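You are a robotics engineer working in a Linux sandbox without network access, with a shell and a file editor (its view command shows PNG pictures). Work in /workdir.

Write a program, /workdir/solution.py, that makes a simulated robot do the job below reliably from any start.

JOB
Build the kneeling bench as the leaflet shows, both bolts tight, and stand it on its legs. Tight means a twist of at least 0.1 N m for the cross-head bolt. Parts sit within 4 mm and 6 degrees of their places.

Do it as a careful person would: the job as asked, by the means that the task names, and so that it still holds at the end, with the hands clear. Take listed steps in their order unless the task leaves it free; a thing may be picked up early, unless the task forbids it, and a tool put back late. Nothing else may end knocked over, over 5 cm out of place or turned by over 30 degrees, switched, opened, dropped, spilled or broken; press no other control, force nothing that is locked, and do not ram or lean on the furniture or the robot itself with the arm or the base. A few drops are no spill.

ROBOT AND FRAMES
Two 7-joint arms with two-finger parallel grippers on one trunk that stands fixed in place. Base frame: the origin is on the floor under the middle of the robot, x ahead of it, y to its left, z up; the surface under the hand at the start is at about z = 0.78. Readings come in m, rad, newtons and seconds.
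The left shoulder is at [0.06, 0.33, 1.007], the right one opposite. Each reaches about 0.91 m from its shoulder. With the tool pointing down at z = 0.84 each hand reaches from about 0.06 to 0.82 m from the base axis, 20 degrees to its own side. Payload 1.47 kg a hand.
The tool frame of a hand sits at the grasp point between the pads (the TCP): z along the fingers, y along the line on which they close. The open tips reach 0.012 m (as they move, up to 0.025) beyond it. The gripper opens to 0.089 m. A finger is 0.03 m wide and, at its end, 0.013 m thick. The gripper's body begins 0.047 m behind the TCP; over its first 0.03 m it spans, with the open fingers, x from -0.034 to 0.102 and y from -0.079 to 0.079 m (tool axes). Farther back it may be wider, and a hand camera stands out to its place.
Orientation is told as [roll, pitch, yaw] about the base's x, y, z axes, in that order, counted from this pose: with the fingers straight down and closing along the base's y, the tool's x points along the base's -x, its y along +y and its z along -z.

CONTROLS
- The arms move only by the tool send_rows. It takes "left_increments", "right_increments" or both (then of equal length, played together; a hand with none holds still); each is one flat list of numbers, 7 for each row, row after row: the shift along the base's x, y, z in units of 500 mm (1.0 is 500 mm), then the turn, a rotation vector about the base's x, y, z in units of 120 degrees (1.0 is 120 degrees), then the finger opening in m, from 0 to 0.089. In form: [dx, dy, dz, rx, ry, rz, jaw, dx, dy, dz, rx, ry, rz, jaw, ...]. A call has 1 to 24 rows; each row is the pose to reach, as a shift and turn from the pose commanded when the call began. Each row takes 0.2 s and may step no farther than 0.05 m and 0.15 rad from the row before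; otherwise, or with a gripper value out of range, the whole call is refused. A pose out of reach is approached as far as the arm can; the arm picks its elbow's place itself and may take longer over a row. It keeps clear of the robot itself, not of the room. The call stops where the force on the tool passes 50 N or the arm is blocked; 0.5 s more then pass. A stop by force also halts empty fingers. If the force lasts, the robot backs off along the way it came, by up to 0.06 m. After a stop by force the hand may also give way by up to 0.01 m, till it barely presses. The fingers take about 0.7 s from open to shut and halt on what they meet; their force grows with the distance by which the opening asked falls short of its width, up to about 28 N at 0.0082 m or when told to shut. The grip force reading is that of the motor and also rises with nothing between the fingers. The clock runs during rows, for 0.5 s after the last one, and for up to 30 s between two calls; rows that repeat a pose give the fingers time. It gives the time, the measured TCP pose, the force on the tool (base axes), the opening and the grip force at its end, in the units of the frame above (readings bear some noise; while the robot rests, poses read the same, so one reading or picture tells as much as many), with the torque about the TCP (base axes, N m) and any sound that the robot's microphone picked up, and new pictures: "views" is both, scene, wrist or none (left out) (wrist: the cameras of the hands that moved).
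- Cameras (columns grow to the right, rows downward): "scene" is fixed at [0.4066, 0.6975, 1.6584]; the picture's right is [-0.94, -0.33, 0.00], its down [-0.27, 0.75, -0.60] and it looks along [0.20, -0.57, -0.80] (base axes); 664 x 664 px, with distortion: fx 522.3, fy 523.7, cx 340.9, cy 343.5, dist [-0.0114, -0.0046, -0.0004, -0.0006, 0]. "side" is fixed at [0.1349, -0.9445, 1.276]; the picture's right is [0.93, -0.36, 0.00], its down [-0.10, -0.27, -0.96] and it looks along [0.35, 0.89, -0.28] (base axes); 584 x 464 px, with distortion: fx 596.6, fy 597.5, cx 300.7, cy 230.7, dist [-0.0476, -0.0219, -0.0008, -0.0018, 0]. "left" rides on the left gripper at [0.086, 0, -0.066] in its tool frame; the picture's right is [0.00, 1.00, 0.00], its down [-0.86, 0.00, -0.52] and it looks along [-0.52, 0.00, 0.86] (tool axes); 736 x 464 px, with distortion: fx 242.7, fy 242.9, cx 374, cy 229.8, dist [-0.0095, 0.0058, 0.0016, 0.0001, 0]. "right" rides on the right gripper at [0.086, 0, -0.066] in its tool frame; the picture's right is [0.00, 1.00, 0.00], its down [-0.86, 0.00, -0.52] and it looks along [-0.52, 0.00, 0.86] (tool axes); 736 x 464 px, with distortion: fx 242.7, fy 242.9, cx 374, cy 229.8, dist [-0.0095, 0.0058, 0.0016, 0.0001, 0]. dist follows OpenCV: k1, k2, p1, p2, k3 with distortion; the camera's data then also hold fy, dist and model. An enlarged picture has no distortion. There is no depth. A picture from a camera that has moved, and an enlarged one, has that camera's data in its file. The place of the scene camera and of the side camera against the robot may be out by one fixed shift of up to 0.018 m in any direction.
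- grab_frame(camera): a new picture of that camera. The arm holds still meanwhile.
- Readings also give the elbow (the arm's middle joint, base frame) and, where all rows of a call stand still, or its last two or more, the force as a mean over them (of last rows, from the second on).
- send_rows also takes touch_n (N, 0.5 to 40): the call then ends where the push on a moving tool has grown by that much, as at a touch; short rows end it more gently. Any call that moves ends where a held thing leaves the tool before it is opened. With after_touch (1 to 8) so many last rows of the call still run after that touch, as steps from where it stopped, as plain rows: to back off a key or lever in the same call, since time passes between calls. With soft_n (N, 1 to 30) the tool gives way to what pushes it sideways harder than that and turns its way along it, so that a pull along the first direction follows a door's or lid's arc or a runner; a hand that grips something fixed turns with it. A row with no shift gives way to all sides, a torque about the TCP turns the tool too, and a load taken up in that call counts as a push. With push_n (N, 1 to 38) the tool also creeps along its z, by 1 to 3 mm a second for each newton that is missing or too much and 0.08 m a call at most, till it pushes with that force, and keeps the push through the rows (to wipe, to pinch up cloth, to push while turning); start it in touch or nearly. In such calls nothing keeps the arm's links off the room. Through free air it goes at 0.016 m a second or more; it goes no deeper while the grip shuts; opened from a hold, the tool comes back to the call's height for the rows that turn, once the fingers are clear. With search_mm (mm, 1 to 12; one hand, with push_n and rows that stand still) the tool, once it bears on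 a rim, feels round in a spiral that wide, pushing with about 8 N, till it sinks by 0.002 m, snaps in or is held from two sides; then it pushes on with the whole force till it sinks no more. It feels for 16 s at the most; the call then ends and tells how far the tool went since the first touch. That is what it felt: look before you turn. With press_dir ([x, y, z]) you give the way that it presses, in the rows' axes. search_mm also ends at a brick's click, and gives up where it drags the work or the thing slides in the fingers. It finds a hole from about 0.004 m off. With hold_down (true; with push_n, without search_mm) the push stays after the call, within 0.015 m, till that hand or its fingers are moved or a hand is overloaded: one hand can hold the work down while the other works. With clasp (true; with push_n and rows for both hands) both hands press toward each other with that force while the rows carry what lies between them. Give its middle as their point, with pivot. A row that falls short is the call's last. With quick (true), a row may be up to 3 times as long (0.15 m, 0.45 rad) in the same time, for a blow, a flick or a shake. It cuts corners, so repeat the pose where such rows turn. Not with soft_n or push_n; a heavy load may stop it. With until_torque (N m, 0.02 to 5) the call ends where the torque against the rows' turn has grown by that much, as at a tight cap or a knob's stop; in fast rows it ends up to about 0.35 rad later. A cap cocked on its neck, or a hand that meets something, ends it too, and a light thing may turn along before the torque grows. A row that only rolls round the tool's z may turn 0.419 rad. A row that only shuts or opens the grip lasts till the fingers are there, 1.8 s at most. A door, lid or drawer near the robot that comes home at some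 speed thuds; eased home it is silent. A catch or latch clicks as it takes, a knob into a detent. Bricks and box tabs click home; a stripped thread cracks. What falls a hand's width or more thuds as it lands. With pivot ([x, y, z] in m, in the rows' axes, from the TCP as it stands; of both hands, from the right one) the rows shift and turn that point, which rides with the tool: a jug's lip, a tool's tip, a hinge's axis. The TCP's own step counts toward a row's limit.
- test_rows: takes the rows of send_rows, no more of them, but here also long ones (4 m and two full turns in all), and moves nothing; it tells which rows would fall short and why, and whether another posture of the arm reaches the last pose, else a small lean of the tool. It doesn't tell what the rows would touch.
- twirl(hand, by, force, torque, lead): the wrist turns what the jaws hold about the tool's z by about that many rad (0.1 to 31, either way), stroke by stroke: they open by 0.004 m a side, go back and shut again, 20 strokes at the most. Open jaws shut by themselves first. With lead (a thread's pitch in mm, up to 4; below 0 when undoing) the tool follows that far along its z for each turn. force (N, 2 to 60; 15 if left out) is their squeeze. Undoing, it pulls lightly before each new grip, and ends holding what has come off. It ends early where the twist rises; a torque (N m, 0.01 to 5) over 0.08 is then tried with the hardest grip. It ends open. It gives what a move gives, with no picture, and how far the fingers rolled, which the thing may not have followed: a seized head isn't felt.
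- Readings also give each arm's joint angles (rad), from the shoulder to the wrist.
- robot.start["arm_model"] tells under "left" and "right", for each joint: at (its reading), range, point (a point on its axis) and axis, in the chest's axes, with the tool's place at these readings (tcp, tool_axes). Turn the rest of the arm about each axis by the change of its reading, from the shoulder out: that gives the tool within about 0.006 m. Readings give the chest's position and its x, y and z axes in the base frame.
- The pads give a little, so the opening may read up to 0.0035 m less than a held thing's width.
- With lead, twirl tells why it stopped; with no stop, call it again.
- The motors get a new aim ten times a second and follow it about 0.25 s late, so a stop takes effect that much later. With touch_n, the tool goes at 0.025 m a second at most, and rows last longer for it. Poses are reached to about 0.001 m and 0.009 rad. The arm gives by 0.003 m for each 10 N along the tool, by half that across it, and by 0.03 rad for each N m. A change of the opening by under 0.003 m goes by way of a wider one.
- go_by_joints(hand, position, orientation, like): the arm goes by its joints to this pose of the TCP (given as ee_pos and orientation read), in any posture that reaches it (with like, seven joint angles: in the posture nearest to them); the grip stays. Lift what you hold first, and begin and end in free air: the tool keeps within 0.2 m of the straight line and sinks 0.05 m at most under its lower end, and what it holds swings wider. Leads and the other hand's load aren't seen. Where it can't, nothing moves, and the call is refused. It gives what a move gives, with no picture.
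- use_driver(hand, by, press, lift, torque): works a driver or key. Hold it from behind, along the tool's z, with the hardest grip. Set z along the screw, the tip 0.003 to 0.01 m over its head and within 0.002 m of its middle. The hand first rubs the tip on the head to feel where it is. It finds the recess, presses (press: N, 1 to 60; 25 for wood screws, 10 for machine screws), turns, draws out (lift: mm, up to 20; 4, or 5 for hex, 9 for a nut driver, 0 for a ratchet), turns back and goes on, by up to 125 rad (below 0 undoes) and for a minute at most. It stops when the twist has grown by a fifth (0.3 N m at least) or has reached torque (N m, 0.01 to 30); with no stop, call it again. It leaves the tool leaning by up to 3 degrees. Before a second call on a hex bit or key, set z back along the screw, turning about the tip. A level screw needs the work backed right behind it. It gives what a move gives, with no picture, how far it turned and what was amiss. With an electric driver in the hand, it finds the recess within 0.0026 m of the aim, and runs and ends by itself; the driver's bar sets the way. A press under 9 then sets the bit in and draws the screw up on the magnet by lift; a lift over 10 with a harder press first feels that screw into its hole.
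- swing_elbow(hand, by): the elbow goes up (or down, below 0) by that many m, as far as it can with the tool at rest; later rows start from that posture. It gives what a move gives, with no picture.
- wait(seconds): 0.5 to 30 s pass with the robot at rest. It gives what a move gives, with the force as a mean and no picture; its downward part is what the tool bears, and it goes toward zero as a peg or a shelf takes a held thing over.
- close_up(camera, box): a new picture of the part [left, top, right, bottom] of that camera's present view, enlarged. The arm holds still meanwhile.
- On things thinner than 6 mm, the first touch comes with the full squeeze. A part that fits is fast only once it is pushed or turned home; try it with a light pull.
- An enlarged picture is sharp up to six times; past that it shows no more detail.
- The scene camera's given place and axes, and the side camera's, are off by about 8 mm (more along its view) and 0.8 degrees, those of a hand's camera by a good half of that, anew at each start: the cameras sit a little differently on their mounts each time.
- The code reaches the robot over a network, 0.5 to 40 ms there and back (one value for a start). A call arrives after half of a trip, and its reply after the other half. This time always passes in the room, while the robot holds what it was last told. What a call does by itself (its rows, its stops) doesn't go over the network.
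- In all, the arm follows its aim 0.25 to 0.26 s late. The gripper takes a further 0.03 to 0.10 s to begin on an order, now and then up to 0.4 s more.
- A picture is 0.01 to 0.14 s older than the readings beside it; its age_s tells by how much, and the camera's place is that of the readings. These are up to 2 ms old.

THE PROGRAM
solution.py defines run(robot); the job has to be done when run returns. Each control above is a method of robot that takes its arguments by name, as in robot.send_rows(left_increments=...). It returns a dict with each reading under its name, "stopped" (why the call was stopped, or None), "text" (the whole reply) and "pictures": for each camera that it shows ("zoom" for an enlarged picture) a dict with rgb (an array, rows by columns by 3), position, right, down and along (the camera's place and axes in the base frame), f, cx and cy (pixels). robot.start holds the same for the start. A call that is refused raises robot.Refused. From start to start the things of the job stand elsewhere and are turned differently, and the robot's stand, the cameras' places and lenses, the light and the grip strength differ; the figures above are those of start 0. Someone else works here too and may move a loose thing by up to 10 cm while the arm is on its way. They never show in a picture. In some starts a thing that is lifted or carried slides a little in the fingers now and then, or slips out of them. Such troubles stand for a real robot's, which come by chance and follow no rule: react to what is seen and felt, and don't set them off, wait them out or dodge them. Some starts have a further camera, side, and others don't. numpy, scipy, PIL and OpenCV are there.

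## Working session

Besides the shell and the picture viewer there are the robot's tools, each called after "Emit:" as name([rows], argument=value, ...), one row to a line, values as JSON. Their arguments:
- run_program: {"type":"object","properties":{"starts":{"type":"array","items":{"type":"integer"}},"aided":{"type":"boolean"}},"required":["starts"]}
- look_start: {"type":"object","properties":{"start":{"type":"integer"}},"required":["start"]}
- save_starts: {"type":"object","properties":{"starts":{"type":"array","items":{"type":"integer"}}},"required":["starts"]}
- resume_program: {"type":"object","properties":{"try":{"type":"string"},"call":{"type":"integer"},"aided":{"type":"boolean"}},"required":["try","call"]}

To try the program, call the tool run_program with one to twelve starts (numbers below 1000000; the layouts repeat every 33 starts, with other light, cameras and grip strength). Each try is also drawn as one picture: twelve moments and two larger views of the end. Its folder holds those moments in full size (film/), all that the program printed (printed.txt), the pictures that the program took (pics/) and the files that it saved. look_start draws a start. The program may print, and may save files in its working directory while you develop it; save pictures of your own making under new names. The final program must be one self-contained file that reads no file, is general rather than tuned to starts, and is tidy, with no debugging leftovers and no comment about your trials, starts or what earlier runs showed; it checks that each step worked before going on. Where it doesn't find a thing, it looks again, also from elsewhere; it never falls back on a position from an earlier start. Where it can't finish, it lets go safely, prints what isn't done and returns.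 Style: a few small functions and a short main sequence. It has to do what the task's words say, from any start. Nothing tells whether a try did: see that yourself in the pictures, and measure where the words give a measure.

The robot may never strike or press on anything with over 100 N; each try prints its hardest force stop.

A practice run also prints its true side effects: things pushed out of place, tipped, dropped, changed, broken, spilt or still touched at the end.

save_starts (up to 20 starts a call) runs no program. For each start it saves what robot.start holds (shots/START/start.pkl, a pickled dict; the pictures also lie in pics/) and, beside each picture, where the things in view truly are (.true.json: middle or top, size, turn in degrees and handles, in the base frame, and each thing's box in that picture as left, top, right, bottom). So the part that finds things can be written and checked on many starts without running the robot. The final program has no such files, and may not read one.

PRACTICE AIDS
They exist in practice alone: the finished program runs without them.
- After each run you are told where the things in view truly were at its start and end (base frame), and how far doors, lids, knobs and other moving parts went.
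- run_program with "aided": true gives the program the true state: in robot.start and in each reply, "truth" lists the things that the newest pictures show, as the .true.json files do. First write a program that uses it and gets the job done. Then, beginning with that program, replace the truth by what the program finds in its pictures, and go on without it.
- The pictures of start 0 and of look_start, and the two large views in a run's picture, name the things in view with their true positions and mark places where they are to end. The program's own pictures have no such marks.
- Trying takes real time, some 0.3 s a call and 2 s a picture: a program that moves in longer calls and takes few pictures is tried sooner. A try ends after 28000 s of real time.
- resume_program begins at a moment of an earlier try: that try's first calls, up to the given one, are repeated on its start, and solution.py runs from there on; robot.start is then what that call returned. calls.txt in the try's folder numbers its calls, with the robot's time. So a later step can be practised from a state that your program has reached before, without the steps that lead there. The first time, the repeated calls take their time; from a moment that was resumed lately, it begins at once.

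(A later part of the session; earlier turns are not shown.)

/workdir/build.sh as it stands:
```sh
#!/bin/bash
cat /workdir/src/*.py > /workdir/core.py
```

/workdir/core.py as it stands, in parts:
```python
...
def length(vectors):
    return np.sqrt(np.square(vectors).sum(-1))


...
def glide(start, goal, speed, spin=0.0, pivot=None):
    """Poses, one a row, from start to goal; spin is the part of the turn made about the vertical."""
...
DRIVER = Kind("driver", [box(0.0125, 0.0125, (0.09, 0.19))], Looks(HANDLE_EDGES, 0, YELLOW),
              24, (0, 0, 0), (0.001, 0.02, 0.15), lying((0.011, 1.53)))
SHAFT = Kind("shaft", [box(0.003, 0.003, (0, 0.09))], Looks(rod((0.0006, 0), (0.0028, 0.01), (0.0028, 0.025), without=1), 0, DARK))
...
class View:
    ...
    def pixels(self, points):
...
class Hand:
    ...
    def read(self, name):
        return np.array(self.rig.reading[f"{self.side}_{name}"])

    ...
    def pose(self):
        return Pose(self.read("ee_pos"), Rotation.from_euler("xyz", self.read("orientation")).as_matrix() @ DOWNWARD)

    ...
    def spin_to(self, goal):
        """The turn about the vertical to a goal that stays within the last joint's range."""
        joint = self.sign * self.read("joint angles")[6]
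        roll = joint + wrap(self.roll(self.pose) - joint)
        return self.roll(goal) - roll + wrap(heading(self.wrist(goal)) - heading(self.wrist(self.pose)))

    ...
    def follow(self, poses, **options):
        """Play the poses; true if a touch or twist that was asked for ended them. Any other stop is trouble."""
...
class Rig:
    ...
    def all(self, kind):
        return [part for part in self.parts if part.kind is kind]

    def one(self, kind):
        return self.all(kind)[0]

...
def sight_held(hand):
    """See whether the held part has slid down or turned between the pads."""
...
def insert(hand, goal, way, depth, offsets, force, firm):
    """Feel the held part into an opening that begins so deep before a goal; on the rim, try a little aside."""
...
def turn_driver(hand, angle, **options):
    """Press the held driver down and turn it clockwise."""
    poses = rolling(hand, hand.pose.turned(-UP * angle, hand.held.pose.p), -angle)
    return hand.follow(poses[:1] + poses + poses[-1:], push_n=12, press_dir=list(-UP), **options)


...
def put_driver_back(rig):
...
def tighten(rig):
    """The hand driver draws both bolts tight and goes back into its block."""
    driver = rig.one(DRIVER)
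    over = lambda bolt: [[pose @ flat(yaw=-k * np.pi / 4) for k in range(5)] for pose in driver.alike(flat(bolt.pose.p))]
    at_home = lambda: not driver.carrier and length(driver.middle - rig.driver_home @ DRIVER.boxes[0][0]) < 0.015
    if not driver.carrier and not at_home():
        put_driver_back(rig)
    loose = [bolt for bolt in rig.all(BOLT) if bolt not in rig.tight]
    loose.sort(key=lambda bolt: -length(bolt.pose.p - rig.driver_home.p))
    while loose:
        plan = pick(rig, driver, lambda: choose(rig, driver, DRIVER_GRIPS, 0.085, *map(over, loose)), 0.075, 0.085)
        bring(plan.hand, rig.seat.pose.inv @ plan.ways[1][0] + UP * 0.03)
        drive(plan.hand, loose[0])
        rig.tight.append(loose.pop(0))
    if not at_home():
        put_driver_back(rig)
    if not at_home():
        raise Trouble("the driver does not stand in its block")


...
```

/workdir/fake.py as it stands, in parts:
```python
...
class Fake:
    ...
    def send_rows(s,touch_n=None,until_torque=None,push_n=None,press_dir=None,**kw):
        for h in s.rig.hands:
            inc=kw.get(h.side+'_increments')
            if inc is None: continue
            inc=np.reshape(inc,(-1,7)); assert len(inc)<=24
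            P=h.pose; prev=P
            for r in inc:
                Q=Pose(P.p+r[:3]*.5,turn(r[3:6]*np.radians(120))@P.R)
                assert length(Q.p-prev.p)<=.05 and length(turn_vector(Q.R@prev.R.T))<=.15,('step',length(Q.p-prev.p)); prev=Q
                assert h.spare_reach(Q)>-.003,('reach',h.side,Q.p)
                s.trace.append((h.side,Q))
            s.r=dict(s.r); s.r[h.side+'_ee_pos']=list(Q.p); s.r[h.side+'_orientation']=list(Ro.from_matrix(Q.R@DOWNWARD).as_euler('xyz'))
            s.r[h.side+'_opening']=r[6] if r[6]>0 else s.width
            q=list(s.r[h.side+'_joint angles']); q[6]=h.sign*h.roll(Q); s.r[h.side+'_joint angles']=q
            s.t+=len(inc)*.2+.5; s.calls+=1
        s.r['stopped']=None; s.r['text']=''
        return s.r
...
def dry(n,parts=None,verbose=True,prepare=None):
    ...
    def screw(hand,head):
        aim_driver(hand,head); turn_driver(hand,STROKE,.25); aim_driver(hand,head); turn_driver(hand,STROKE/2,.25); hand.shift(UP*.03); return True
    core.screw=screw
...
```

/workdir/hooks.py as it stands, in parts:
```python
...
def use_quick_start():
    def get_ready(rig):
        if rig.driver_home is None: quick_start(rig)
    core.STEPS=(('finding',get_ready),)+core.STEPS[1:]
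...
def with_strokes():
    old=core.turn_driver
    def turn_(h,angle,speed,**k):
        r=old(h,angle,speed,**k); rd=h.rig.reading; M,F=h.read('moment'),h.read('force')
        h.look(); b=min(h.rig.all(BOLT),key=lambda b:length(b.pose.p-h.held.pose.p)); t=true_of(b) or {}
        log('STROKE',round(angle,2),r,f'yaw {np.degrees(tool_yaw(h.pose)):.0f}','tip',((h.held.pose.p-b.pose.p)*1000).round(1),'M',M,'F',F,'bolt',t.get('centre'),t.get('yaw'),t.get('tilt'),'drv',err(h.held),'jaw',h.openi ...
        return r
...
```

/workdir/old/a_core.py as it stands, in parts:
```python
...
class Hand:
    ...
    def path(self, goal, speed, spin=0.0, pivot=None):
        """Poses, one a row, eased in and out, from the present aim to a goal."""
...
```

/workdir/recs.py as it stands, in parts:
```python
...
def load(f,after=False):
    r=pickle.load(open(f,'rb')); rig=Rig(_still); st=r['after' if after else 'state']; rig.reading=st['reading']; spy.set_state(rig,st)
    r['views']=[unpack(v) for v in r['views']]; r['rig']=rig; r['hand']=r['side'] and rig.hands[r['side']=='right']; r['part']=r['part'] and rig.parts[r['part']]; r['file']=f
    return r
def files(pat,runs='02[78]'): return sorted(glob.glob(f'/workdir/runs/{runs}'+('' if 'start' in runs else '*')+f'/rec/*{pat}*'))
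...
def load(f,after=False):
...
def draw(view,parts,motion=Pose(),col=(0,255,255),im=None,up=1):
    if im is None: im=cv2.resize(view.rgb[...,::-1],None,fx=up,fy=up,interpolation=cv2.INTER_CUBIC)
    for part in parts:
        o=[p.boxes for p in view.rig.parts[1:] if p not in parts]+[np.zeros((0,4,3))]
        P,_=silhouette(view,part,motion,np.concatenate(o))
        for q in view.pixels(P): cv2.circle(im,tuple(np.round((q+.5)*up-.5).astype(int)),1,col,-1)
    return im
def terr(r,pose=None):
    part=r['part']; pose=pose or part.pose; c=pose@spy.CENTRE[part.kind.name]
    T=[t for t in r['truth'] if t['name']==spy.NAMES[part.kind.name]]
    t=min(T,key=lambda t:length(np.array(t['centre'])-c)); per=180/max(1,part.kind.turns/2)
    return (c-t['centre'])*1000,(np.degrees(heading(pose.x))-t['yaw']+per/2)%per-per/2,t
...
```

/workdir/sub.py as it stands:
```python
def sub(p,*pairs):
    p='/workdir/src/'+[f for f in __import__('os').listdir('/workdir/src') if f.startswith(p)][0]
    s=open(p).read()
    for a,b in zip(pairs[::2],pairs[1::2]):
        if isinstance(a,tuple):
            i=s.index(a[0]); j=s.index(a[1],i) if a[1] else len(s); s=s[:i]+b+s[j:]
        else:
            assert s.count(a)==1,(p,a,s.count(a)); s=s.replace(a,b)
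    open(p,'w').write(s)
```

View /workdir/pics/m.png

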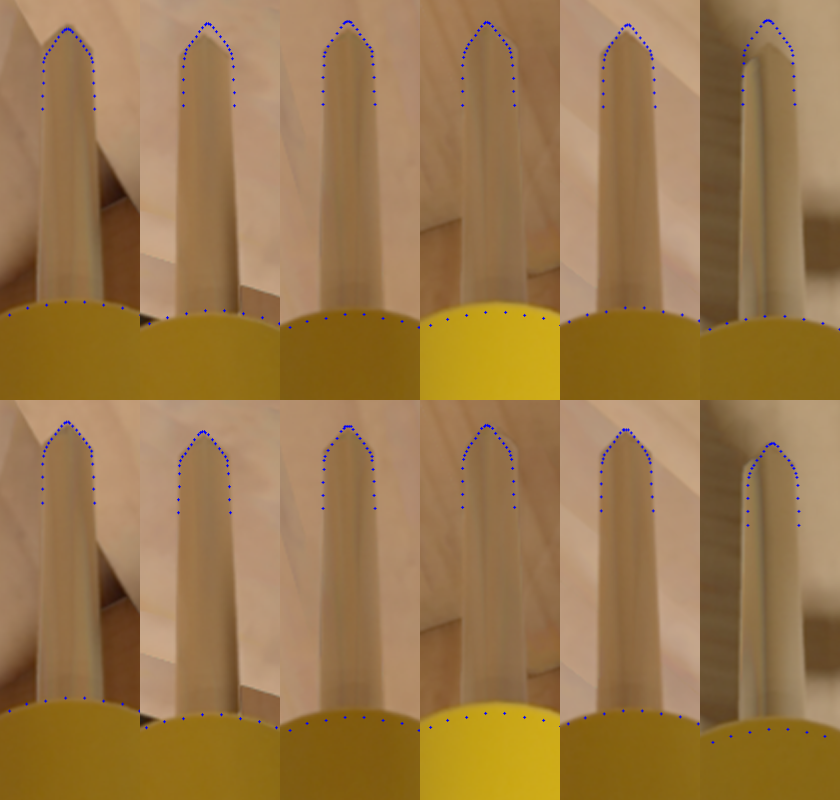

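```bash
cd /workdir && python - <<'E'
from sub import sub
sub('g','return hand.follow(poses[:1] + poses + poses[-1:], push_n=12','return hand.follow([hand.pose] * 2 + poses + poses[-1:], push_n=12',
'''    if not driver.carrier and not at_home():
        put_driver_back(rig)
    loose''','''    if not at_home():
        put_driver_back(rig)
    loose''')
s=open('fake.py').read()
s=s.replace("aim_driver(hand,head); turn_driver(hand,STROKE,.25); aim_driver(hand,head); turn_driver(hand,STROKE/2,.25);","G=head@hand.held.local.inv; hand.follow(glide(hand.pose,G,.2,hand.spin_to(G))); turn_driver(hand,np.pi);")
s=s.replace("<=.15,('step'","<=(.419 if length(Q.p-prev.p)<.002 and length(Q.z-prev.z)<.03 else .15),('step'")
open('fake.py','w').write(s)
s=open('hooks.py').read()
s=s.replace("def turn_(h,angle,speed,**k):\n        r=old(h,angle,speed,**k)","def turn_(h,angle,**k):\n        r=old(h,angle,**k)")
open('hooks.py','w').write(s)
E
./build.sh; export OMP_NUM_THREADS=1; (python fake.py 19 & python fake.py 3; wait) 2>&1 | cut -c1-420
cat > solution.py <<'E'
import sys; sys.path.insert(0,'/workdir')
import hooks
hooks.use_quick_start(); hooks.with_strokes()
from spy import run
E
```

```text
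3 ok t=455 calls=232 cpu=10 
19 ok t=427 calls=219 cpu=12 
```

Emit:
run_program(starts=[3,85,37], aided=true)

```text
start 3: the program ran to its end; ended at 928 s after 705 calls; force stops 0; side effects: none; picture: runs/045_start3/film.png
truly, at the start (base frame, m): bench seat middle [0.392, 0.019, 0.79], turned 92.0 degrees; bench leg middle [0.587, 0.192, 0.881], turned -93.0 degrees; bench leg middle [0.584, 0.122, 0.881], turned 87.0 degrees; locking bar middle [0.615, 0.284, 0.789], turned -2.0 degrees; cross-head bolt middle [0.72, 0.086, 0.799], turned 125.0 degrees; cross-head bolt middle [0.722, 0.387, 0.799], turned 30.0 degrees; electric cross screwdriver middle [0.432, 0.449, 0.939], turned -20.0 degrees; way bar (green end pushed in: it drives in; red: o middle [0.43, 0.445, 0.888], slid to 0.005 (shut -0.005, open 0.005); cross screwdriver middle [0.51, 0.421, 0.881], turned -20.0 degrees; electric cross screwdriver shaft middle [0.432, 0.45, 0.835], turned to 0.0 degrees (shut 0.0, open 360.0); tool block middle [0.472, 0.435, 0.815], turned -20.0 degrees
truly, at the end (base frame, m): bench seat middle [0.391, 0.018, 0.941], turned 93.0 degrees; bench leg middle [0.372, 0.177, 0.857], turned -87.0 degrees; bench leg middle [0.387, -0.142, 0.857], turned -87.0 degrees; locking bar middle [0.387, 0.018, 0.913], turned 93.0 degrees; cross-head bolt middle [0.392, -0.067, 0.919], turned 16.0 degrees; cross-head bolt middle [0.384, 0.103, 0.919], turned 142.0 degrees; electric cross screwdriver middle [0.432, 0.449, 0.939], turned -20.0 degrees; way bar (green end pushed in: it drives in; red: o middle [0.43, 0.445, 0.888], slid to 0.005 (shut -0.005, open 0.005); cross screwdriver middle [0.511, 0.42, 0.881], turned -25.0 degrees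; electric cross screwdriver shaft middle [0.432, 0.45, 0.835], turned to -0.0 degrees (shut 0.0, open 360.0); tool block middle [0.472, 0.435, 0.815], turned -20.0 degrees
truly, parts that move: way bar (green end pushed in: it drives in; red: o slides from -5 (shut) to 5 (open) mm: 5 at the start, 5 to 5 on the way, 5 at the end; electric cross screwdriver shaft turns from 0 (shut) to 360 (open) degrees: 0 at the start, 0 to 0 on the way, -0 at the end; left prop table drawer slides from 0 (shut) to 705 (open) mm: 0 at the start, 0 to 0 on the way, 0 at the end; right prop table drawer slides from 0 (shut) to 705 (open) mm: 0 at the start, 0 to 0 on the way, 0 at the end
#50 held driver moved 9.6 err [-2.4 -2.  -7.3] yaw 45.1/45.0 tilt 4.2/0 q [0.52, 0.53] max 0.54
#51 bit driver moved 9.9 err [ 0.2 -0.1 -7.5] yaw 45.0/45.0 tilt 1.5/0 q [0.53] max 0.53
#52 bolt driver moved 9.9 err [ 0.2 -0.1 -7.5] yaw 45.0/45.0 tilt 1.5/0 q [] max 0
#53 held driver moved 3.4 err [-2.1 -1.8 -8. ] yaw 45.0/45.0 tilt 2.5/2 q [0.35, 0.51] max 0.55
#54 bit driver moved 8.6 err [ 0.5  0.5 -7.5] yaw 45.0/45.0 tilt 0.3/2 q [0.55] max 0.55
#55 bolt driver moved 8.6 err [ 0.5  0.5 -7.5] yaw 45.0/45.0 tilt 0.3/2 q [] max 0
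#56 held driver moved 3.1 err [-2.5 -1.9 -6.8] yaw 45.0/45.0 tilt 2.4/2 q [0.37, 0.52] max 0.55
#57 bit driver moved 8.4 err [ 0.6  0.4 -7.6] yaw 45.1/45.0 tilt 0.1/2 q [0.53] max 0.53
#58 bolt driver moved 8.4 err [ 0.6  0.4 -7.6] yaw 45.1/45.0 tilt 0.1/2 q [] max 0
#59 held driver moved 3.5 err [-2.4 -2.  -8.2] yaw 45.5/46.0 tilt 2.2/2 q [0.37, 0.51] max 0.55
#60 bit driver moved 7.6 err [ 0.  -0.1 -8.7] yaw 45.6/46.0 tilt 0.2/2 q [0.53] max 0.53
#61 bolt driver moved 7.6 err [ 0.  -0.1 -8.7] yaw 45.6/46.0 tilt 0.2/2 q [] max 0
#62 held driver moved 3.5 err [-2.3 -2.  -8. ] yaw 45.0/45.0 tilt 2.1/1 q [0.37, 0.5] max 0.55
#63 bit driver moved 8.3 err [-0.6 -0.3 -8.2] yaw 45.0/45.0 tilt 0.5/1 q [0.54] max 0.54
#64 bolt driver moved 8.3 err [-0.6 -0.3 -8.2] yaw 45.0/45.0 tilt 0.5/1 q [] max 0
#65 held driver moved 2.7 err [-2.2 -2.3 -8. ] yaw 45.0/45.0 tilt 2.1/1 q [0.39, 0.52] max 0.55
#66 bit driver moved 9.6 err [-0.6 -0.4 -7.9] yaw 45.0/45.0 tilt 0.2/1 q [0.53] max 0.53
#67 bolt driver moved 9.6 err [-0.6 -0.4 -7.9] yaw 45.0/45.0 tilt 0.2/1 q [] max 0
#68 held driver moved 3.3 err [-2.6 -2.6 -8.5] yaw 45.0/45.0 tilt 1.7/1 q [0.38, 0.51] max 0.55
#69 bit driver moved 8.9 err [-0.8 -0.9 -8.8] yaw 45.0/45.0 tilt 0.4/1 q [0.53] max 0.53
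#70 bolt driver moved 8.9 err [-0.8 -0.9 -8.8] yaw 45.0/45.0 tilt 0.4/1 q [] max 0
Trouble with tightening the bolts: a bolt does not draw tight
#71 held driver moved 2.6 err [-2.6 -2.7 -8.2] yaw 45.0/45.0 tilt 1.9/1 q [0.4, 0.52] max 0.55
The bench is built, its bolts are tight and it stands on its legs.
sim 928 real 1610

start 85: the program ran to its end; ended at 338 s after 256 calls; force stops 0; side effects: none; picture: runs/045_start85/film.png
truly, at the start (base frame, m): bench seat middle [0.461, -0.333, 0.79], turned -138.0 degrees; bench leg middle [0.702, -0.371, 0.881], turned -134.0 degrees; bench leg middle [0.653, -0.421, 0.881], turned 46.0 degrees; locking bar middle [0.776, -0.216, 0.789], turned -42.0 degrees; cross-head bolt middle [0.719, -0.24, 0.799], turned 141.0 degrees; cross-head bolt middle [0.692, -0.261, 0.799], turned 35.0 degrees; leg holder middle [0.66, -0.414, 0.795], turned -134.0 degrees; flaxseed eye pillow middle [0.319, -0.778, 0.792]; rolled green yoga mat middle [0.663, -0.787, 0.841]
truly, at the end (base frame, m): bench seat middle [0.456, -0.33, 0.79], turned -139.0 degrees; bench leg middle [0.337, -0.436, 0.875], turned -139.0 degrees; bench leg middle [0.577, -0.225, 0.875], turned -139.0 degrees; locking bar middle [0.456, -0.331, 0.819], turned 41.0 degrees; cross-head bolt middle [0.52, -0.274, 0.818], turned 61.0 degrees; cross-head bolt middle [0.393, -0.387, 0.818], turned -56.0 degrees; leg holder middle [0.66, -0.414, 0.795], turned -134.0 degrees; electric cross screwdriver middle [0.75, -0.047, 0.939], turned -54.0 degrees
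truly, parts that move: way bar (green end pushed in: it drives in; red: o slides from -5 (shut) to 5 (open) mm: 5 at the start, 5 to 5 on the way, 5 at the end; electric cross screwdriver shaft turns from 0 (shut) to 360 (open) degrees: 0 at the start, 0 to 0 on the way, 0 at the end; left prop table drawer slides from 0 (shut) to 705 (open) mm: 0 at the start, 0 to 0 on the way, 0 at the end
Trouble with tightening the bolts: no hand can get at the driver
Trouble with tightening the bolts: no hand can get at the driver
Trouble with tightening the bolts: no hand can get at the driver
Trouble with tightening the bolts: no hand can get at the driver
FAIL Abort() ['print_']
sim 338 real 510

start 37: the program ran to its end; ended at 954 s after 708 calls; force stops 0; side effects: none; picture: runs/045_start37/film.png
truly, at the start (base frame, m): bench seat middle [0.517, 0.071, 0.79], turned -95.0 degrees; bench leg middle [0.724, 0.189, 0.881], turned -92.0 degrees; bench leg middle [0.721, 0.119, 0.881], turned 88.0 degrees; locking bar middle [0.726, 0.331, 0.789], turned 1.0 degrees; cross-head bolt middle [0.72, 0.252, 0.799], turned -97.0 degrees; cross-head bolt middle [0.689, -0.018, 0.799], turned 158.0 degrees; electric cross screwdriver middle [0.569, 0.432, 0.939], turned -7.0 degrees; way bar (green end pushed in: it drives in; red: o middle [0.568, 0.427, 0.888], slid to 0.005 (shut -0.005, open 0.005); cross screwdriver middle [0.652, 0.423, 0.881], turned -7.0 degrees; electric cross screwdriver shaft middle [0.569, 0.433, 0.835], turned to 0.0 degrees (shut 0.0, open 360.0); tool block middle [0.611, 0.428, 0.815], turned -7.0 degrees
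truly, at the end (base frame, m): bench seat middle [0.515, 0.072, 0.941], turned -95.0 degrees; bench leg middle [0.517, 0.232, 0.857], turned -95.0 degrees; bench leg middle [0.491, -0.087, 0.857], turned -95.0 degrees; locking bar middle [0.512, 0.071, 0.913], turned 85.0 degrees; cross-head bolt middle [0.505, -0.013, 0.919], turned -104.0 degrees; electric cross screwdriver middle [0.569, 0.432, 0.939], turned -7.0 degrees; way bar (green end pushed in: it drives in; red: o middle [0.568, 0.427, 0.888], slid to 0.005 (shut -0.005, open 0.005); electric cross screwdriver shaft middle [0.569, 0.433, 0.835], turned to 0.0 degrees (shut 0.0, open 360.0); cross screwdriver middle [0.652, 0.422, 0.881], turned -14.0 degrees
truly, parts that move: way bar (green end pushed in: it drives in; red: o slides from -5 (shut) to 5 (open) mm: 5 at the start, 5 to 5 on the way, 5 at the end; electric cross screwdriver shaft turns from 0 (shut) to 360 (open) degrees: 0 at the start, 0 to 0 on the way, 0 at the end; left prop table drawer slides from 0 (shut) to 705 (open) mm: 0 at the start, 0 to 0 on the way, 0 at the end
bolts: a bolt does not draw tight
#65 held driver moved 1.6 err [-3.2 -3.6 -8.6] yaw 45.0/38.0 tilt 1.8/0 q [0.46, 0.47] max 0.49
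#66 held driver moved 0.0 err [-3.6 -0.7 -8.1] yaw 0.9/-6.0 tilt 0.3/2 q [0.53, 0.53] max 0.53
#67 bit driver moved 10.3 err [-1.9  0.  -8. ] yaw 0.8/-6.0 tilt 1.5/2 q [0.52] max 0.52
#70 held driver moved 9.4 err [-3.9  0.  -7.7] yaw 1.2/1.0 tilt 4.3/1 q [0.5, 0.52] max 0.53
#72 held driver moved 0.7 err [-2.3 -1.2 -6.7] yaw 45.1/45.0 tilt 1.5/4 q [0.51, 0.53] max 0.54
#73 bit driver moved 11.3 err [-0.6  0.  -7.7] yaw 45.2/45.0 tilt 2.8/4 q [0.54] max 0.54
#74 bolt driver moved 11.3 err [-0.6  0.  -7.7] yaw 45.2/45.0 tilt 2.8/4 q [] max 0
#75 held driver moved 2.3 err [-2.5 -2.2 -6.3] yaw 45.2/45.0 tilt 1.1/1 q [0.41, 0.5] max 0.54
#76 bit driver moved 9.1 err [-1.  -0.6 -6.8] yaw 45.2/45.0 tilt 0.5/1 q [0.51] max 0.51
#77 bolt driver moved 9.1 err [-1.  -0.6 -6.8] yaw 45.2/45.0 tilt 0.5/1 q [] max 0
#78 held driver moved 4.2 err [ 0.6  4.1 -7.7] yaw -89.2/-89.0 tilt 3.7/1 q [0.4, 0.52] max 0.56
#79 bit driver moved 10.0 err [ 0.3  1.1 -8.1] yaw -89.2/-89.0 tilt 1.6/1 q [0.46] max 0.46
#80 bolt driver moved 10.0 err [ 0.3  1.1 -8.1] yaw -89.2/-89.0 tilt 1.6/1 q [] max 0
#81 held driver moved 2.4 err [ 0.2  3.4 -7.6] yaw -89.2/-89.0 tilt 3.2/1 q [0.46, 0.54] max 0.57
#83 held driver moved 0.0 err [-2.  -2.  -8.4] yaw 60.1/60.0 tilt 0.3/3 q [0.53, 0.53] max 0.53
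#84 bit driver moved 9.7 err [-0.1 -1.1 -8.2] yaw 60.0/60.0 tilt 1.9/3 q [0.52] max 0.52
#85 bolt driver moved 9.7 err [-0.1 -1.1 -8.2] yaw 60.0/60.0 tilt 1.9/3 q [] max 0
#86 held driver moved 2.4 err [-1.9 -2.7 -8.6] yaw 60.3/60.0 tilt 1.4/1 q [0.43, 0.52] max 0.53
#87 bit driver moved 9.4 err [-0.7 -1.  -8.8] yaw 60.4/60.0 tilt 0.0/1 q [0.53] max 0.53
#88 bolt driver moved 9.4 err [-0.7 -1.  -8.8] yaw 60.4/60.0 tilt 0.0/1 q [] max 0
#89 held driver moved 4.9 err [-2.8  2.5 -9.5] yaw -45.0/-45.0 tilt 3.2/1 q [0.36, 0.49] max 0.52
#90 bit driver moved 8.7 err [-1.7  1.8 -9.4] yaw -45.0/-45.0 tilt 1.6/1 q [0.42] max 0.42
#91 bolt driver moved 8.7 err [-1.7  1.8 -9.4] yaw -45.0/-45.0 tilt 1.6/1 q [] max 0
#92 held driver moved 2.7 err [-1.3  2.4 -5.8] yaw -45.0/-45.0 tilt 2.7/1 q [0.43, 0.52] max 0.54
#93 held driver moved 0.0 err [-2.2  0.8 -6.7] yaw -13.8/-14.0 tilt 0.0/2 q [0.54, 0.54] max 0.54
#94 bit driver moved 11.7 err [-0.6  0.8 -6.6] yaw -13.9/-14.0 tilt 1.2/2 q [0.51] max 0.51
The bench is built, its bolts are tight and it stands on its legs.
sim 954 real 1671
```

```bash
cd /workdir; for s in 3 37; do grep "held driver\|STROKE\|screw left\|PRINT" runs/045_start$s/log.txt | sed 's/drv err/ /; s/STROKE//; s/F \[[^]]*\]//; s/jaw.*//' | cut -c1-190 | head -32; echo; done; cat > t_x.py <<'E'
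from recs import *
ims=[]
for s,n in (('3','041'),('3','048'),('3','050'),('3','053'),('37','066'),('37','078')):
    fs=[f for f in files('held_driver','045_start'+s) if f.split('/')[-1][:3]>=n]
    r=load(fs[0],True); rig=r['rig']; v=r['views'][0]; d=rig.one(DRIVER); print(fs[0][-30:],terr(r)[0])
    v.rgb=np.uint8(255*(v.rgb/255.)**.6); up=3
    im=draw(v,[d,rig.one(SHAFT)],up=up,col=(255,0,0)); 
    q=v.pixels(d.pose@np.array([[0,0,0],[0,0,.19]])).mean(0)*up
    ims.append(cv2.getRectSubPix(im,(300,800),tuple(q)))
cv2.imwrite('pics/m.png',np.hstack(ims))
E
OMP_NUM_THREADS=1 python t_x.py
```

```text
271 368.9 #40 held driver moved 2.1 err [ 1.6 -0.3  2.3] yaw -25.3/-27.0 tilt 1.4/1 q [0.45, 0.53] max 0.54 
277 377.1 #42 held driver moved 0.0 err [0.7 1.9 1.6] yaw 45.3/44.0 tilt 0.3/0 q [0.53, 0.53] max 0.54 
287 389.5  3.14 False yaw -134 tip [-0.7 -1.7 -2.6] M [0.22 0.32 0.04]  bolt [0.392, -0.065, 0.818] -41.0 0   [-0.8 -1.4  1.9] yaw -134.4/-135.0 tilt 0.4/1 
294 400.1  3.14 False yaw -135 tip [-0.7 -1.7 -3. ] M [ 0.2   0.34 -0.01]  bolt [0.392, -0.065, 0.817] 140.0 0   [-0.2 -0.8  1.5] yaw -134.6/-135.0 tilt 0.3/0 
301 410.6  3.14 False yaw -135 tip [-0.5 -1.7 -3.7] M [0.18 0.43 0.01]  bolt [0.392, -0.065, 0.817] -40.0 0   [-0.4 -0.5  1.8] yaw -134.6/-135.0 tilt 0.1/0 
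307 420.2  3.14 False yaw -134 tip [-0.9 -1.7 -4.3] M [0.26 0.3  0.03]  bolt [0.392, -0.065, 0.816] 140.0 0   [-0.9 -1.2  1.2] yaw -134.3/-134.0 tilt 0.5/1 
314 430.6  3.14 False yaw -134 tip [-0.4 -1.7 -4.8] M [ 0.09  0.3  -0.01]  bolt [0.392, -0.065, 0.816] -40.0 0   [-0.2 -0.8  1.7] yaw -134.4/-134.0 tilt 0.3/0 
321 441.0  3.14 False yaw -135 tip [-0.7 -1.5 -5.4] M [0.03 0.27 0.01]  bolt [0.392, -0.065, 0.815] 140.0 0   [-1.  -0.5  1.1] yaw -134.6/-135.0 tilt 0.5/1 
328 451.4  3.14 False yaw -135 tip [-0.6 -1.5 -6. ] M [0.26 0.29 0.03]  bolt [0.392, -0.065, 0.815] -40.0 0   [-1.1 -0.3  1.5] yaw -135.0/-135.0 tilt 0.2/0 
334 461.2  3.14 False yaw -134 tip [-0.  -1.7 -6.6] M [0.32 0.36 0.  ]  bolt [0.392, -0.065, 0.814] 139.0 0   [-0.5 -0.4  0.9] yaw -134.4/-134.0 tilt 0.2/0 
341 471.6  3.14 False yaw -135 tip [-0.6 -1.2 -7. ] M [ 0.24  0.17 -0.01]  bolt [0.392, -0.065, 0.814] -41.0 0   [-0.6 -0.7  1.5] yaw -134.5/-135.0 tilt 0.2/0 
347 481.5  3.14 False yaw -135 tip [-0.4 -0.9 -7.6] M [0.22 0.28 0.02]  bolt [0.392, -0.065, 0.813] 141.0 0   [-1.   0.   0.9] yaw -134.5/-134.0 tilt 0.3/0 
353 491.4  3.14 False yaw -134 tip [-0.2 -1.3 -8.2] M [0.2  0.2  0.03]  bolt [0.392, -0.065, 0.813] -40.0 0   [ 0.  -0.3  1.3] yaw -134.3/-134.0 tilt 0.2/0 
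360 501.4  3.14 True yaw -95 tip [ 0.4 -1.1 -8.8] M [-0.02  0.12  0.01]  bolt [0.392, -0.065, 0.813] 175.0 0   [-0.  -1.   0.7] yaw -94.7/-95.0 tilt 0.3/0 
362 502.7  0.07 False yaw -99 tip [ 0.1 -1.5 -8.9] M [0.28 0.31 0.02]  bolt [0.392, -0.066, 0.813] 175.0 0   [-0.3 -0.7  0.6] yaw -98.9/-99.0 tilt 0.4/0 
364 504.1  0.07 False yaw -103 tip [-0.1 -1.7 -8.9] M [0.16 0.28 0.19]  bolt [0.392, -0.066, 0.813] 173.0 0   [-0.4 -0.9  0.6] yaw -102.6/-103.0 tilt 0.4/0 
366 505.4  0.07 False yaw -106 tip [ 0.1 -1.5 -8.9] M [0.3  0.36 0.22]  bolt [0.392, -0.066, 0.813] 170.0 0   [-0.2 -0.8  0.6] yaw -106.5/-106.0 tilt 0.5/1 
368 506.8  -0.04 False yaw -105 tip [ 0.1 -1.7 -8.9] M [0.31 0.3  0.02]  bolt [0.392, -0.066, 0.813] 169.0 0   [-0.2 -1.   0.6] yaw -104.6/-104.0 tilt 0.5/1 
370 509.2 screw left [ 0.3932 -0.0685  1.029 ] lean 0.03 roll -0.9 q7 -0.9 
372 509.2 #45 held driver moved 0.0 err [-0.6 -1.1  0.3] yaw -104.6/-104.0 tilt 0.4/0 q [0.57, 0.57] max 0.59 
380 514.1 #48 held driver moved 0.0 err [-0.1 -0.9  1.3] yaw -104.6/-104.0 tilt 0.3/0 q [0.57, 0.57] max 0.58 
386 522.5 #50 held driver moved 9.6 err [-2.4 -2.  -7.3] yaw 45.1/45.0 tilt 4.2/0 q [0.52, 0.53] max 0.54 
397 534.0 screw left [0.3856 0.1045 1.0362] lean 0.01 roll 1.4 q7 1.3 
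399 534.0 #53 held driver moved 3.4 err [-2.1 -1.8 -8. ] yaw 45.0/45.0 tilt 2.5/2 q [0.35, 0.51] max 0.55 
408 544.2 screw left [0.3852 0.1064 1.0351] lean 0.01 roll 1.4 q7 1.3 
410 544.2 #56 held driver moved 3.1 err [-2.5 -1.9 -6.8] yaw 45.0/45.0 tilt 2.4/2 q [0.37, 0.52] max 0.55 
421 555.8 screw left [0.3826 0.1054 1.0345] lean 0.01 roll 1.4 q7 1.3 
423 555.8 #59 held driver moved 3.5 err [-2.4 -2.  -8.2] yaw 45.5/46.0 tilt 2.2/2 q [0.37, 0.51] max 0.55 
434 567.2 screw left [0.3867 0.1047 1.0369] lean 0.00 roll 1.4 q7 1.3 
436 567.2 #62 held driver moved 3.5 err [-2.3 -2.  -8. ] yaw 45.0/45.0 tilt 2.1/1 q [0.37, 0.5] max 0.55 
446 578.8 screw left [0.3834 0.1063 1.0386] lean 0.01 roll 1.4 q7 1.3 
448 578.8 #65 held driver moved 2.7 err [-2.2 -2.3 -8. ] yaw 45.0/45.0 tilt 2.1/1 q [0.39, 0.52] max 0.55 

268 374.5 #42 held driver moved 7.4 err [-3.1  0.  -6. ] yaw 1.2/-7.0 tilt 3.3/1 q [0.5, 0.49] max 0.52 
274 382.7 #44 held driver moved 1.0 err [-1.8 -2.1 -6.8] yaw 45.0/37.0 tilt 1.1/4 q [0.48, 0.5] max 0.5 
284 393.6 screw left [ 0.5053 -0.0113  1.0364] lean 0.01 roll 1.4 q7 1.4 
286 393.6 #47 held driver moved 3.0 err [-2.9 -1.9 -8.2] yaw 45.0/37.0 tilt 0.7/1 q [0.43, 0.45] max 0.49 
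295 403.8 screw left [ 0.5067 -0.0108  1.0364] lean 0.01 roll 1.4 q7 1.4 
297 403.8 #50 held driver moved 2.3 err [-2.7 -2.3 -8.2] yaw 44.9/37.0 tilt 1.3/1 q [0.43, 0.45] max 0.49 
307 414.9 screw left [ 0.5054 -0.0115  1.0372] lean 0.01 roll 1.4 q7 1.4 
309 414.9 #53 held driver moved 2.9 err [-3.5 -2.9 -8.7] yaw 44.9/37.0 tilt 1.6/1 q [0.45, 0.48] max 0.49 
318 425.0 screw left [ 0.5089 -0.0071  1.0364] lean 0.02 roll 1.4 q7 1.4 
320 425.0 #56 held driver moved 2.4 err [-3.6 -3.5 -9. ] yaw 45.0/38.0 tilt 1.4/0 q [0.43, 0.46] max 0.5 
329 435.2 screw left [ 0.5078 -0.0096  1.0392] lean 0.02 roll 1.4 q7 1.4 
331 435.2 #59 held driver moved 1.8 err [-3.7 -2.7 -8.4] yaw 45.0/38.0 tilt 0.6/0 q [0.47, 0.47] max 0.51 
341 446.3 screw left [ 0.5102 -0.0094  1.0397] lean 0.02 roll 1.4 q7 1.3 
343 446.3 #62 held driver moved 0.0 err [-2.4 -1.8 -9. ] yaw 45.0/38.0 tilt 0.4/0 q [0.48, 0.48] max 0.5 
349 451.0 PRINT Trouble with tightening the bolts: a bolt does not draw tight
351 451.0 #65 held driver moved 1.6 err [-3.2 -3.6 -8.6] yaw 45.0/38.0 tilt 1.8/0 q [0.46, 0.47] max 0.49 
356 459.3 #66 held driver moved 0.0 err [-3.6 -0.7 -8.1] yaw 0.9/-6.0 tilt 0.3/2 q [0.53, 0.53] max 0.53 
383 488.1 #70 held driver moved 9.4 err [-3.9  0.  -7.7] yaw 1.2/1.0 tilt 4.3/1 q [0.5, 0.52] max 0.53 
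389 496.3 #72 held driver moved 0.7 err [-2.3 -1.2 -6.7] yaw 45.1/45.0 tilt 1.5/4 q [0.51, 0.53] max 0.54 
399 509.4 screw left [ 0.5054 -0.0103  1.0387] lean 0.03 roll 1.5 q7 1.4 
401 509.4 #75 held driver moved 2.3 err [-2.5 -2.2 -6.3] yaw 45.2/45.0 tilt 1.1/1 q [0.41, 0.5] max 0.54 
413 524.0  3.14 False yaw -135 tip [ 1.3 -0.7 -8.8] M [ 0.32  0.1  -0.02]  bolt [0.506, -0.012, 0.818] 41.0 0   [ 0.9 -0.1 -6.8] yaw -134.5/-135.0 tilt 0.2/1 
419 533.9  3.14 False yaw -135 tip [ 0.5 -1.  -9.2] M [0.21 0.2  0.03]  bolt [0.506, -0.012, 0.818] -49.0 0   [ 0.1 -0.2 -7.2] yaw -134.8/-135.0 tilt 0.2/1 
425 543.9  3.14 False yaw -135 tip [ 0.6 -1.1 -9.8] M [ 0.21  0.22 -0.03]  bolt [0.506, -0.012, 0.817] 131.0 0   [ 0.2 -0.3 -6.8] yaw -134.8/-135.0 tilt 0.2/1 
431 553.7  3.14 False yaw -135 tip [  0.9  -1.5 -10.3] M [ 0.22  0.35 -0.02]  bolt [0.506, -0.012, 0.817] -49.0 0   [ 0.1 -0.4 -7.3] yaw -135.1/-135.0 tilt 0.3/1 
437 563.6  3.14 False yaw -135 tip [  0.9  -1.5 -11. ] M [0.18 0.34 0.02]  bolt [0.506, -0.012, 0.816] 134.0 0   [ 0.   0.3 -7. ] yaw -134.8/-135.0 tilt 0.3/1 
444 574.2  3.14 False yaw -135 tip [  0.6  -1.4 -11.5] M [0.1  0.31 0.01]  bolt [0.506, -0.012, 0.816] -43.0 0   [-0.1  0.1 -7.5] yaw -135.0/-135.0 tilt 0.5/0 
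449 583.4  3.14 False yaw -135 tip [  0.8  -1.7 -12.2] M [ 0.13  0.31 -0.02]  bolt [0.506, -0.012, 0.815] 140.0 0   [-0.2 -0.2 -7.2] yaw -135.0/-135.0 tilt 0.4/0 
455 593.3  3.14 False yaw -134 tip [  0.8  -1.3 -12.5] M [0.08 0.24 0.  ]  bolt [0.506, -0.012, 0.815] -41.0 0   [ 0.8 -0.2 -7.5] yaw -134.4/-134.0 tilt 0.2/1 
461 603.1  3.14 False yaw -135 tip [  0.7  -1.6 -13.3] M [0.19 0.16 0.01]  bolt [0.506, -0.013, 0.814] 139.0 0   [ 0.  -0.5 -7.3] yaw -135.0/-135.0 tilt 0.3/1 
468 613.7  3.14 False yaw -135 tip [  0.7  -1.2 -13.9] M [0.17 0.31 0.03]  bolt [0.506, -0.013, 0.814] -40.0 0   [-0.3 -0.3 -7.9] yaw -134.8/-135.0 tilt 0.1/1 
475 624.2  3.14 False yaw -135 tip [  1.1  -1.5 -14.7] M [0.27 0.21 0.04]  bolt [0.506, -0.013, 0.813] 140.0 0   [ 0.7 -0.4 -7.7] yaw -134.6/-135.0 tilt 0.1/1 

start3/rec/042_held_driver.pkl [0.75 1.89 1.62]
start3/rec/048_held_driver.pkl [-0.12 -0.95  1.32]
start3/rec/050_held_driver.pkl [-2.39 -1.96 -7.29]
start3/rec/053_held_driver.pkl [-2.07 -1.82 -8.02]
tart37/rec/066_held_driver.pkl [-3.59 -0.7  -8.08]
tart37/rec/078_held_driver.pkl [ 0.57  4.09 -7.68]
```

View /workdir/pics/m.png

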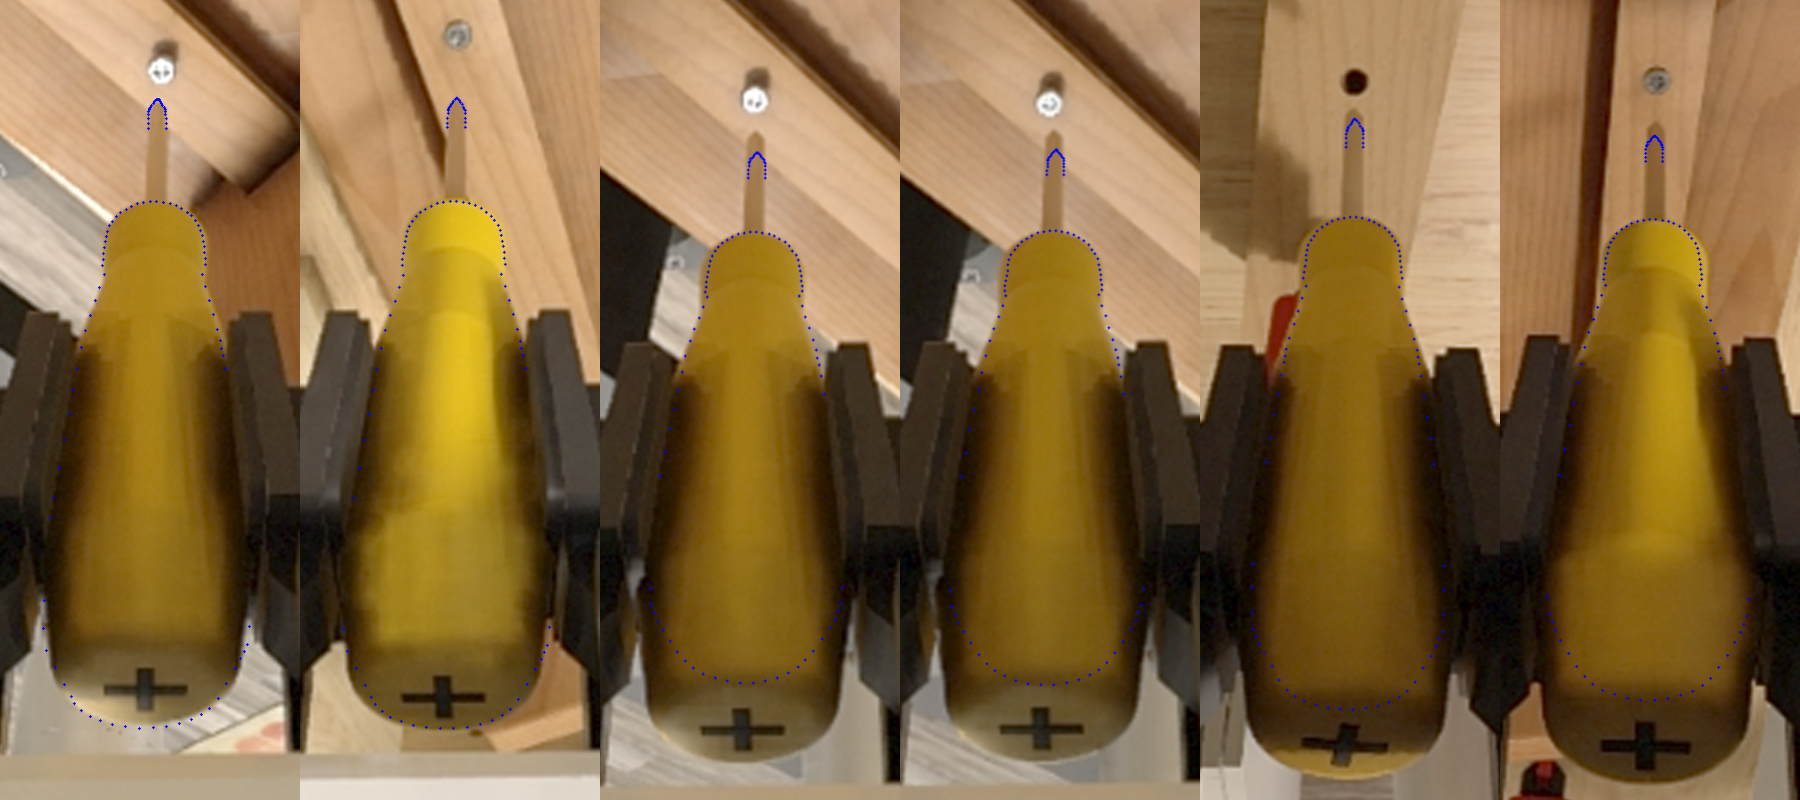

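```bash
cd /workdir && cat > t_x.py <<'E'
from recs import *
import sys
mode=sys.argv[1]
old=core.fit
if mode in('plain','plainshaft'): core.fit=lambda rig,views,parts,m,p,rounds=9,toned=False: old(rig,views,parts+(rig.all(SHAFT) if mode=='plainshaft' else []),m,p,rounds,False)
if mode=='tonedshaft': core.fit=lambda rig,views,parts,m,p,rounds=9,toned=False: old(rig,views,parts+rig.all(SHAFT),m,p,rounds,True)
out=[]
for f in (files('held_driver','042_start73')+files('held_driver','045_start3')+files('held_driver','045_start37'))[::2]:
    r=load(f); rig=r['rig']; h=r['hand']; d=r['part']; V=list(r['views']); h.look=lambda *a:V.pop(0)
    rig.reading=load(f,True)['rig'].reading
    Q=[]; ol=core.likeliest
    def lk(*a): x=ol(*a); Q.append(x[0]); return x
    core.likeliest=lk
    try: sight_held(h)
    except Trouble: pass
    core.likeliest=ol
    e=terr(r)[0]; out.append(f"{e[2]:.0f}/{length(e[:2]):.0f}/{Q[0]*100:.0f}")
print(mode,*out)
E
export OMP_NUM_THREADS=1; (python t_x.py plain; python t_x.py tonedshaft) & python t_x.py plainshaft; wait
```

```text
plain 4/2/69 3/2/68 2/2/70 2/1/68 1/1/64 2/2/70 2/2/70 2/2/73 1/2/73 2/2/73 2/1/72 1/1/70 -1/1/70 2/2/67 3/2/68 1/2/64 1/2/62 0/1/60 -0/1/57 -6/3/65 2/1/66 -8/4/66 1/2/70 1/1/67
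plainshaft 3/2/69 2/1/71 2/2/73 1/1/71 2/1/66 2/2/72 1/1/67 1/2/75 1/2/74 2/2/73 1/1/72 2/1/68 -4/1/67 2/1/67 2/2/67 1/2/67 -1/1/62 -8/4/61 -9/4/58 2/2/67 1/1/68 1/2/69 1/1/72 -2/1/57
tonedshaft 3/2/57 2/1/61 3/2/61 1/1/60 1/1/57 2/2/58 1/1/60 2/2/62 1/2/62 1/1/60 1/1/59 7/4/61 0/1/60 2/1/54 2/2/57 -8/1/54 -7/2/56 -8/4/58 -10/4/51 2/1/60 -3/1/61 -4/1/59 -4/1/61 -4/2/49
```

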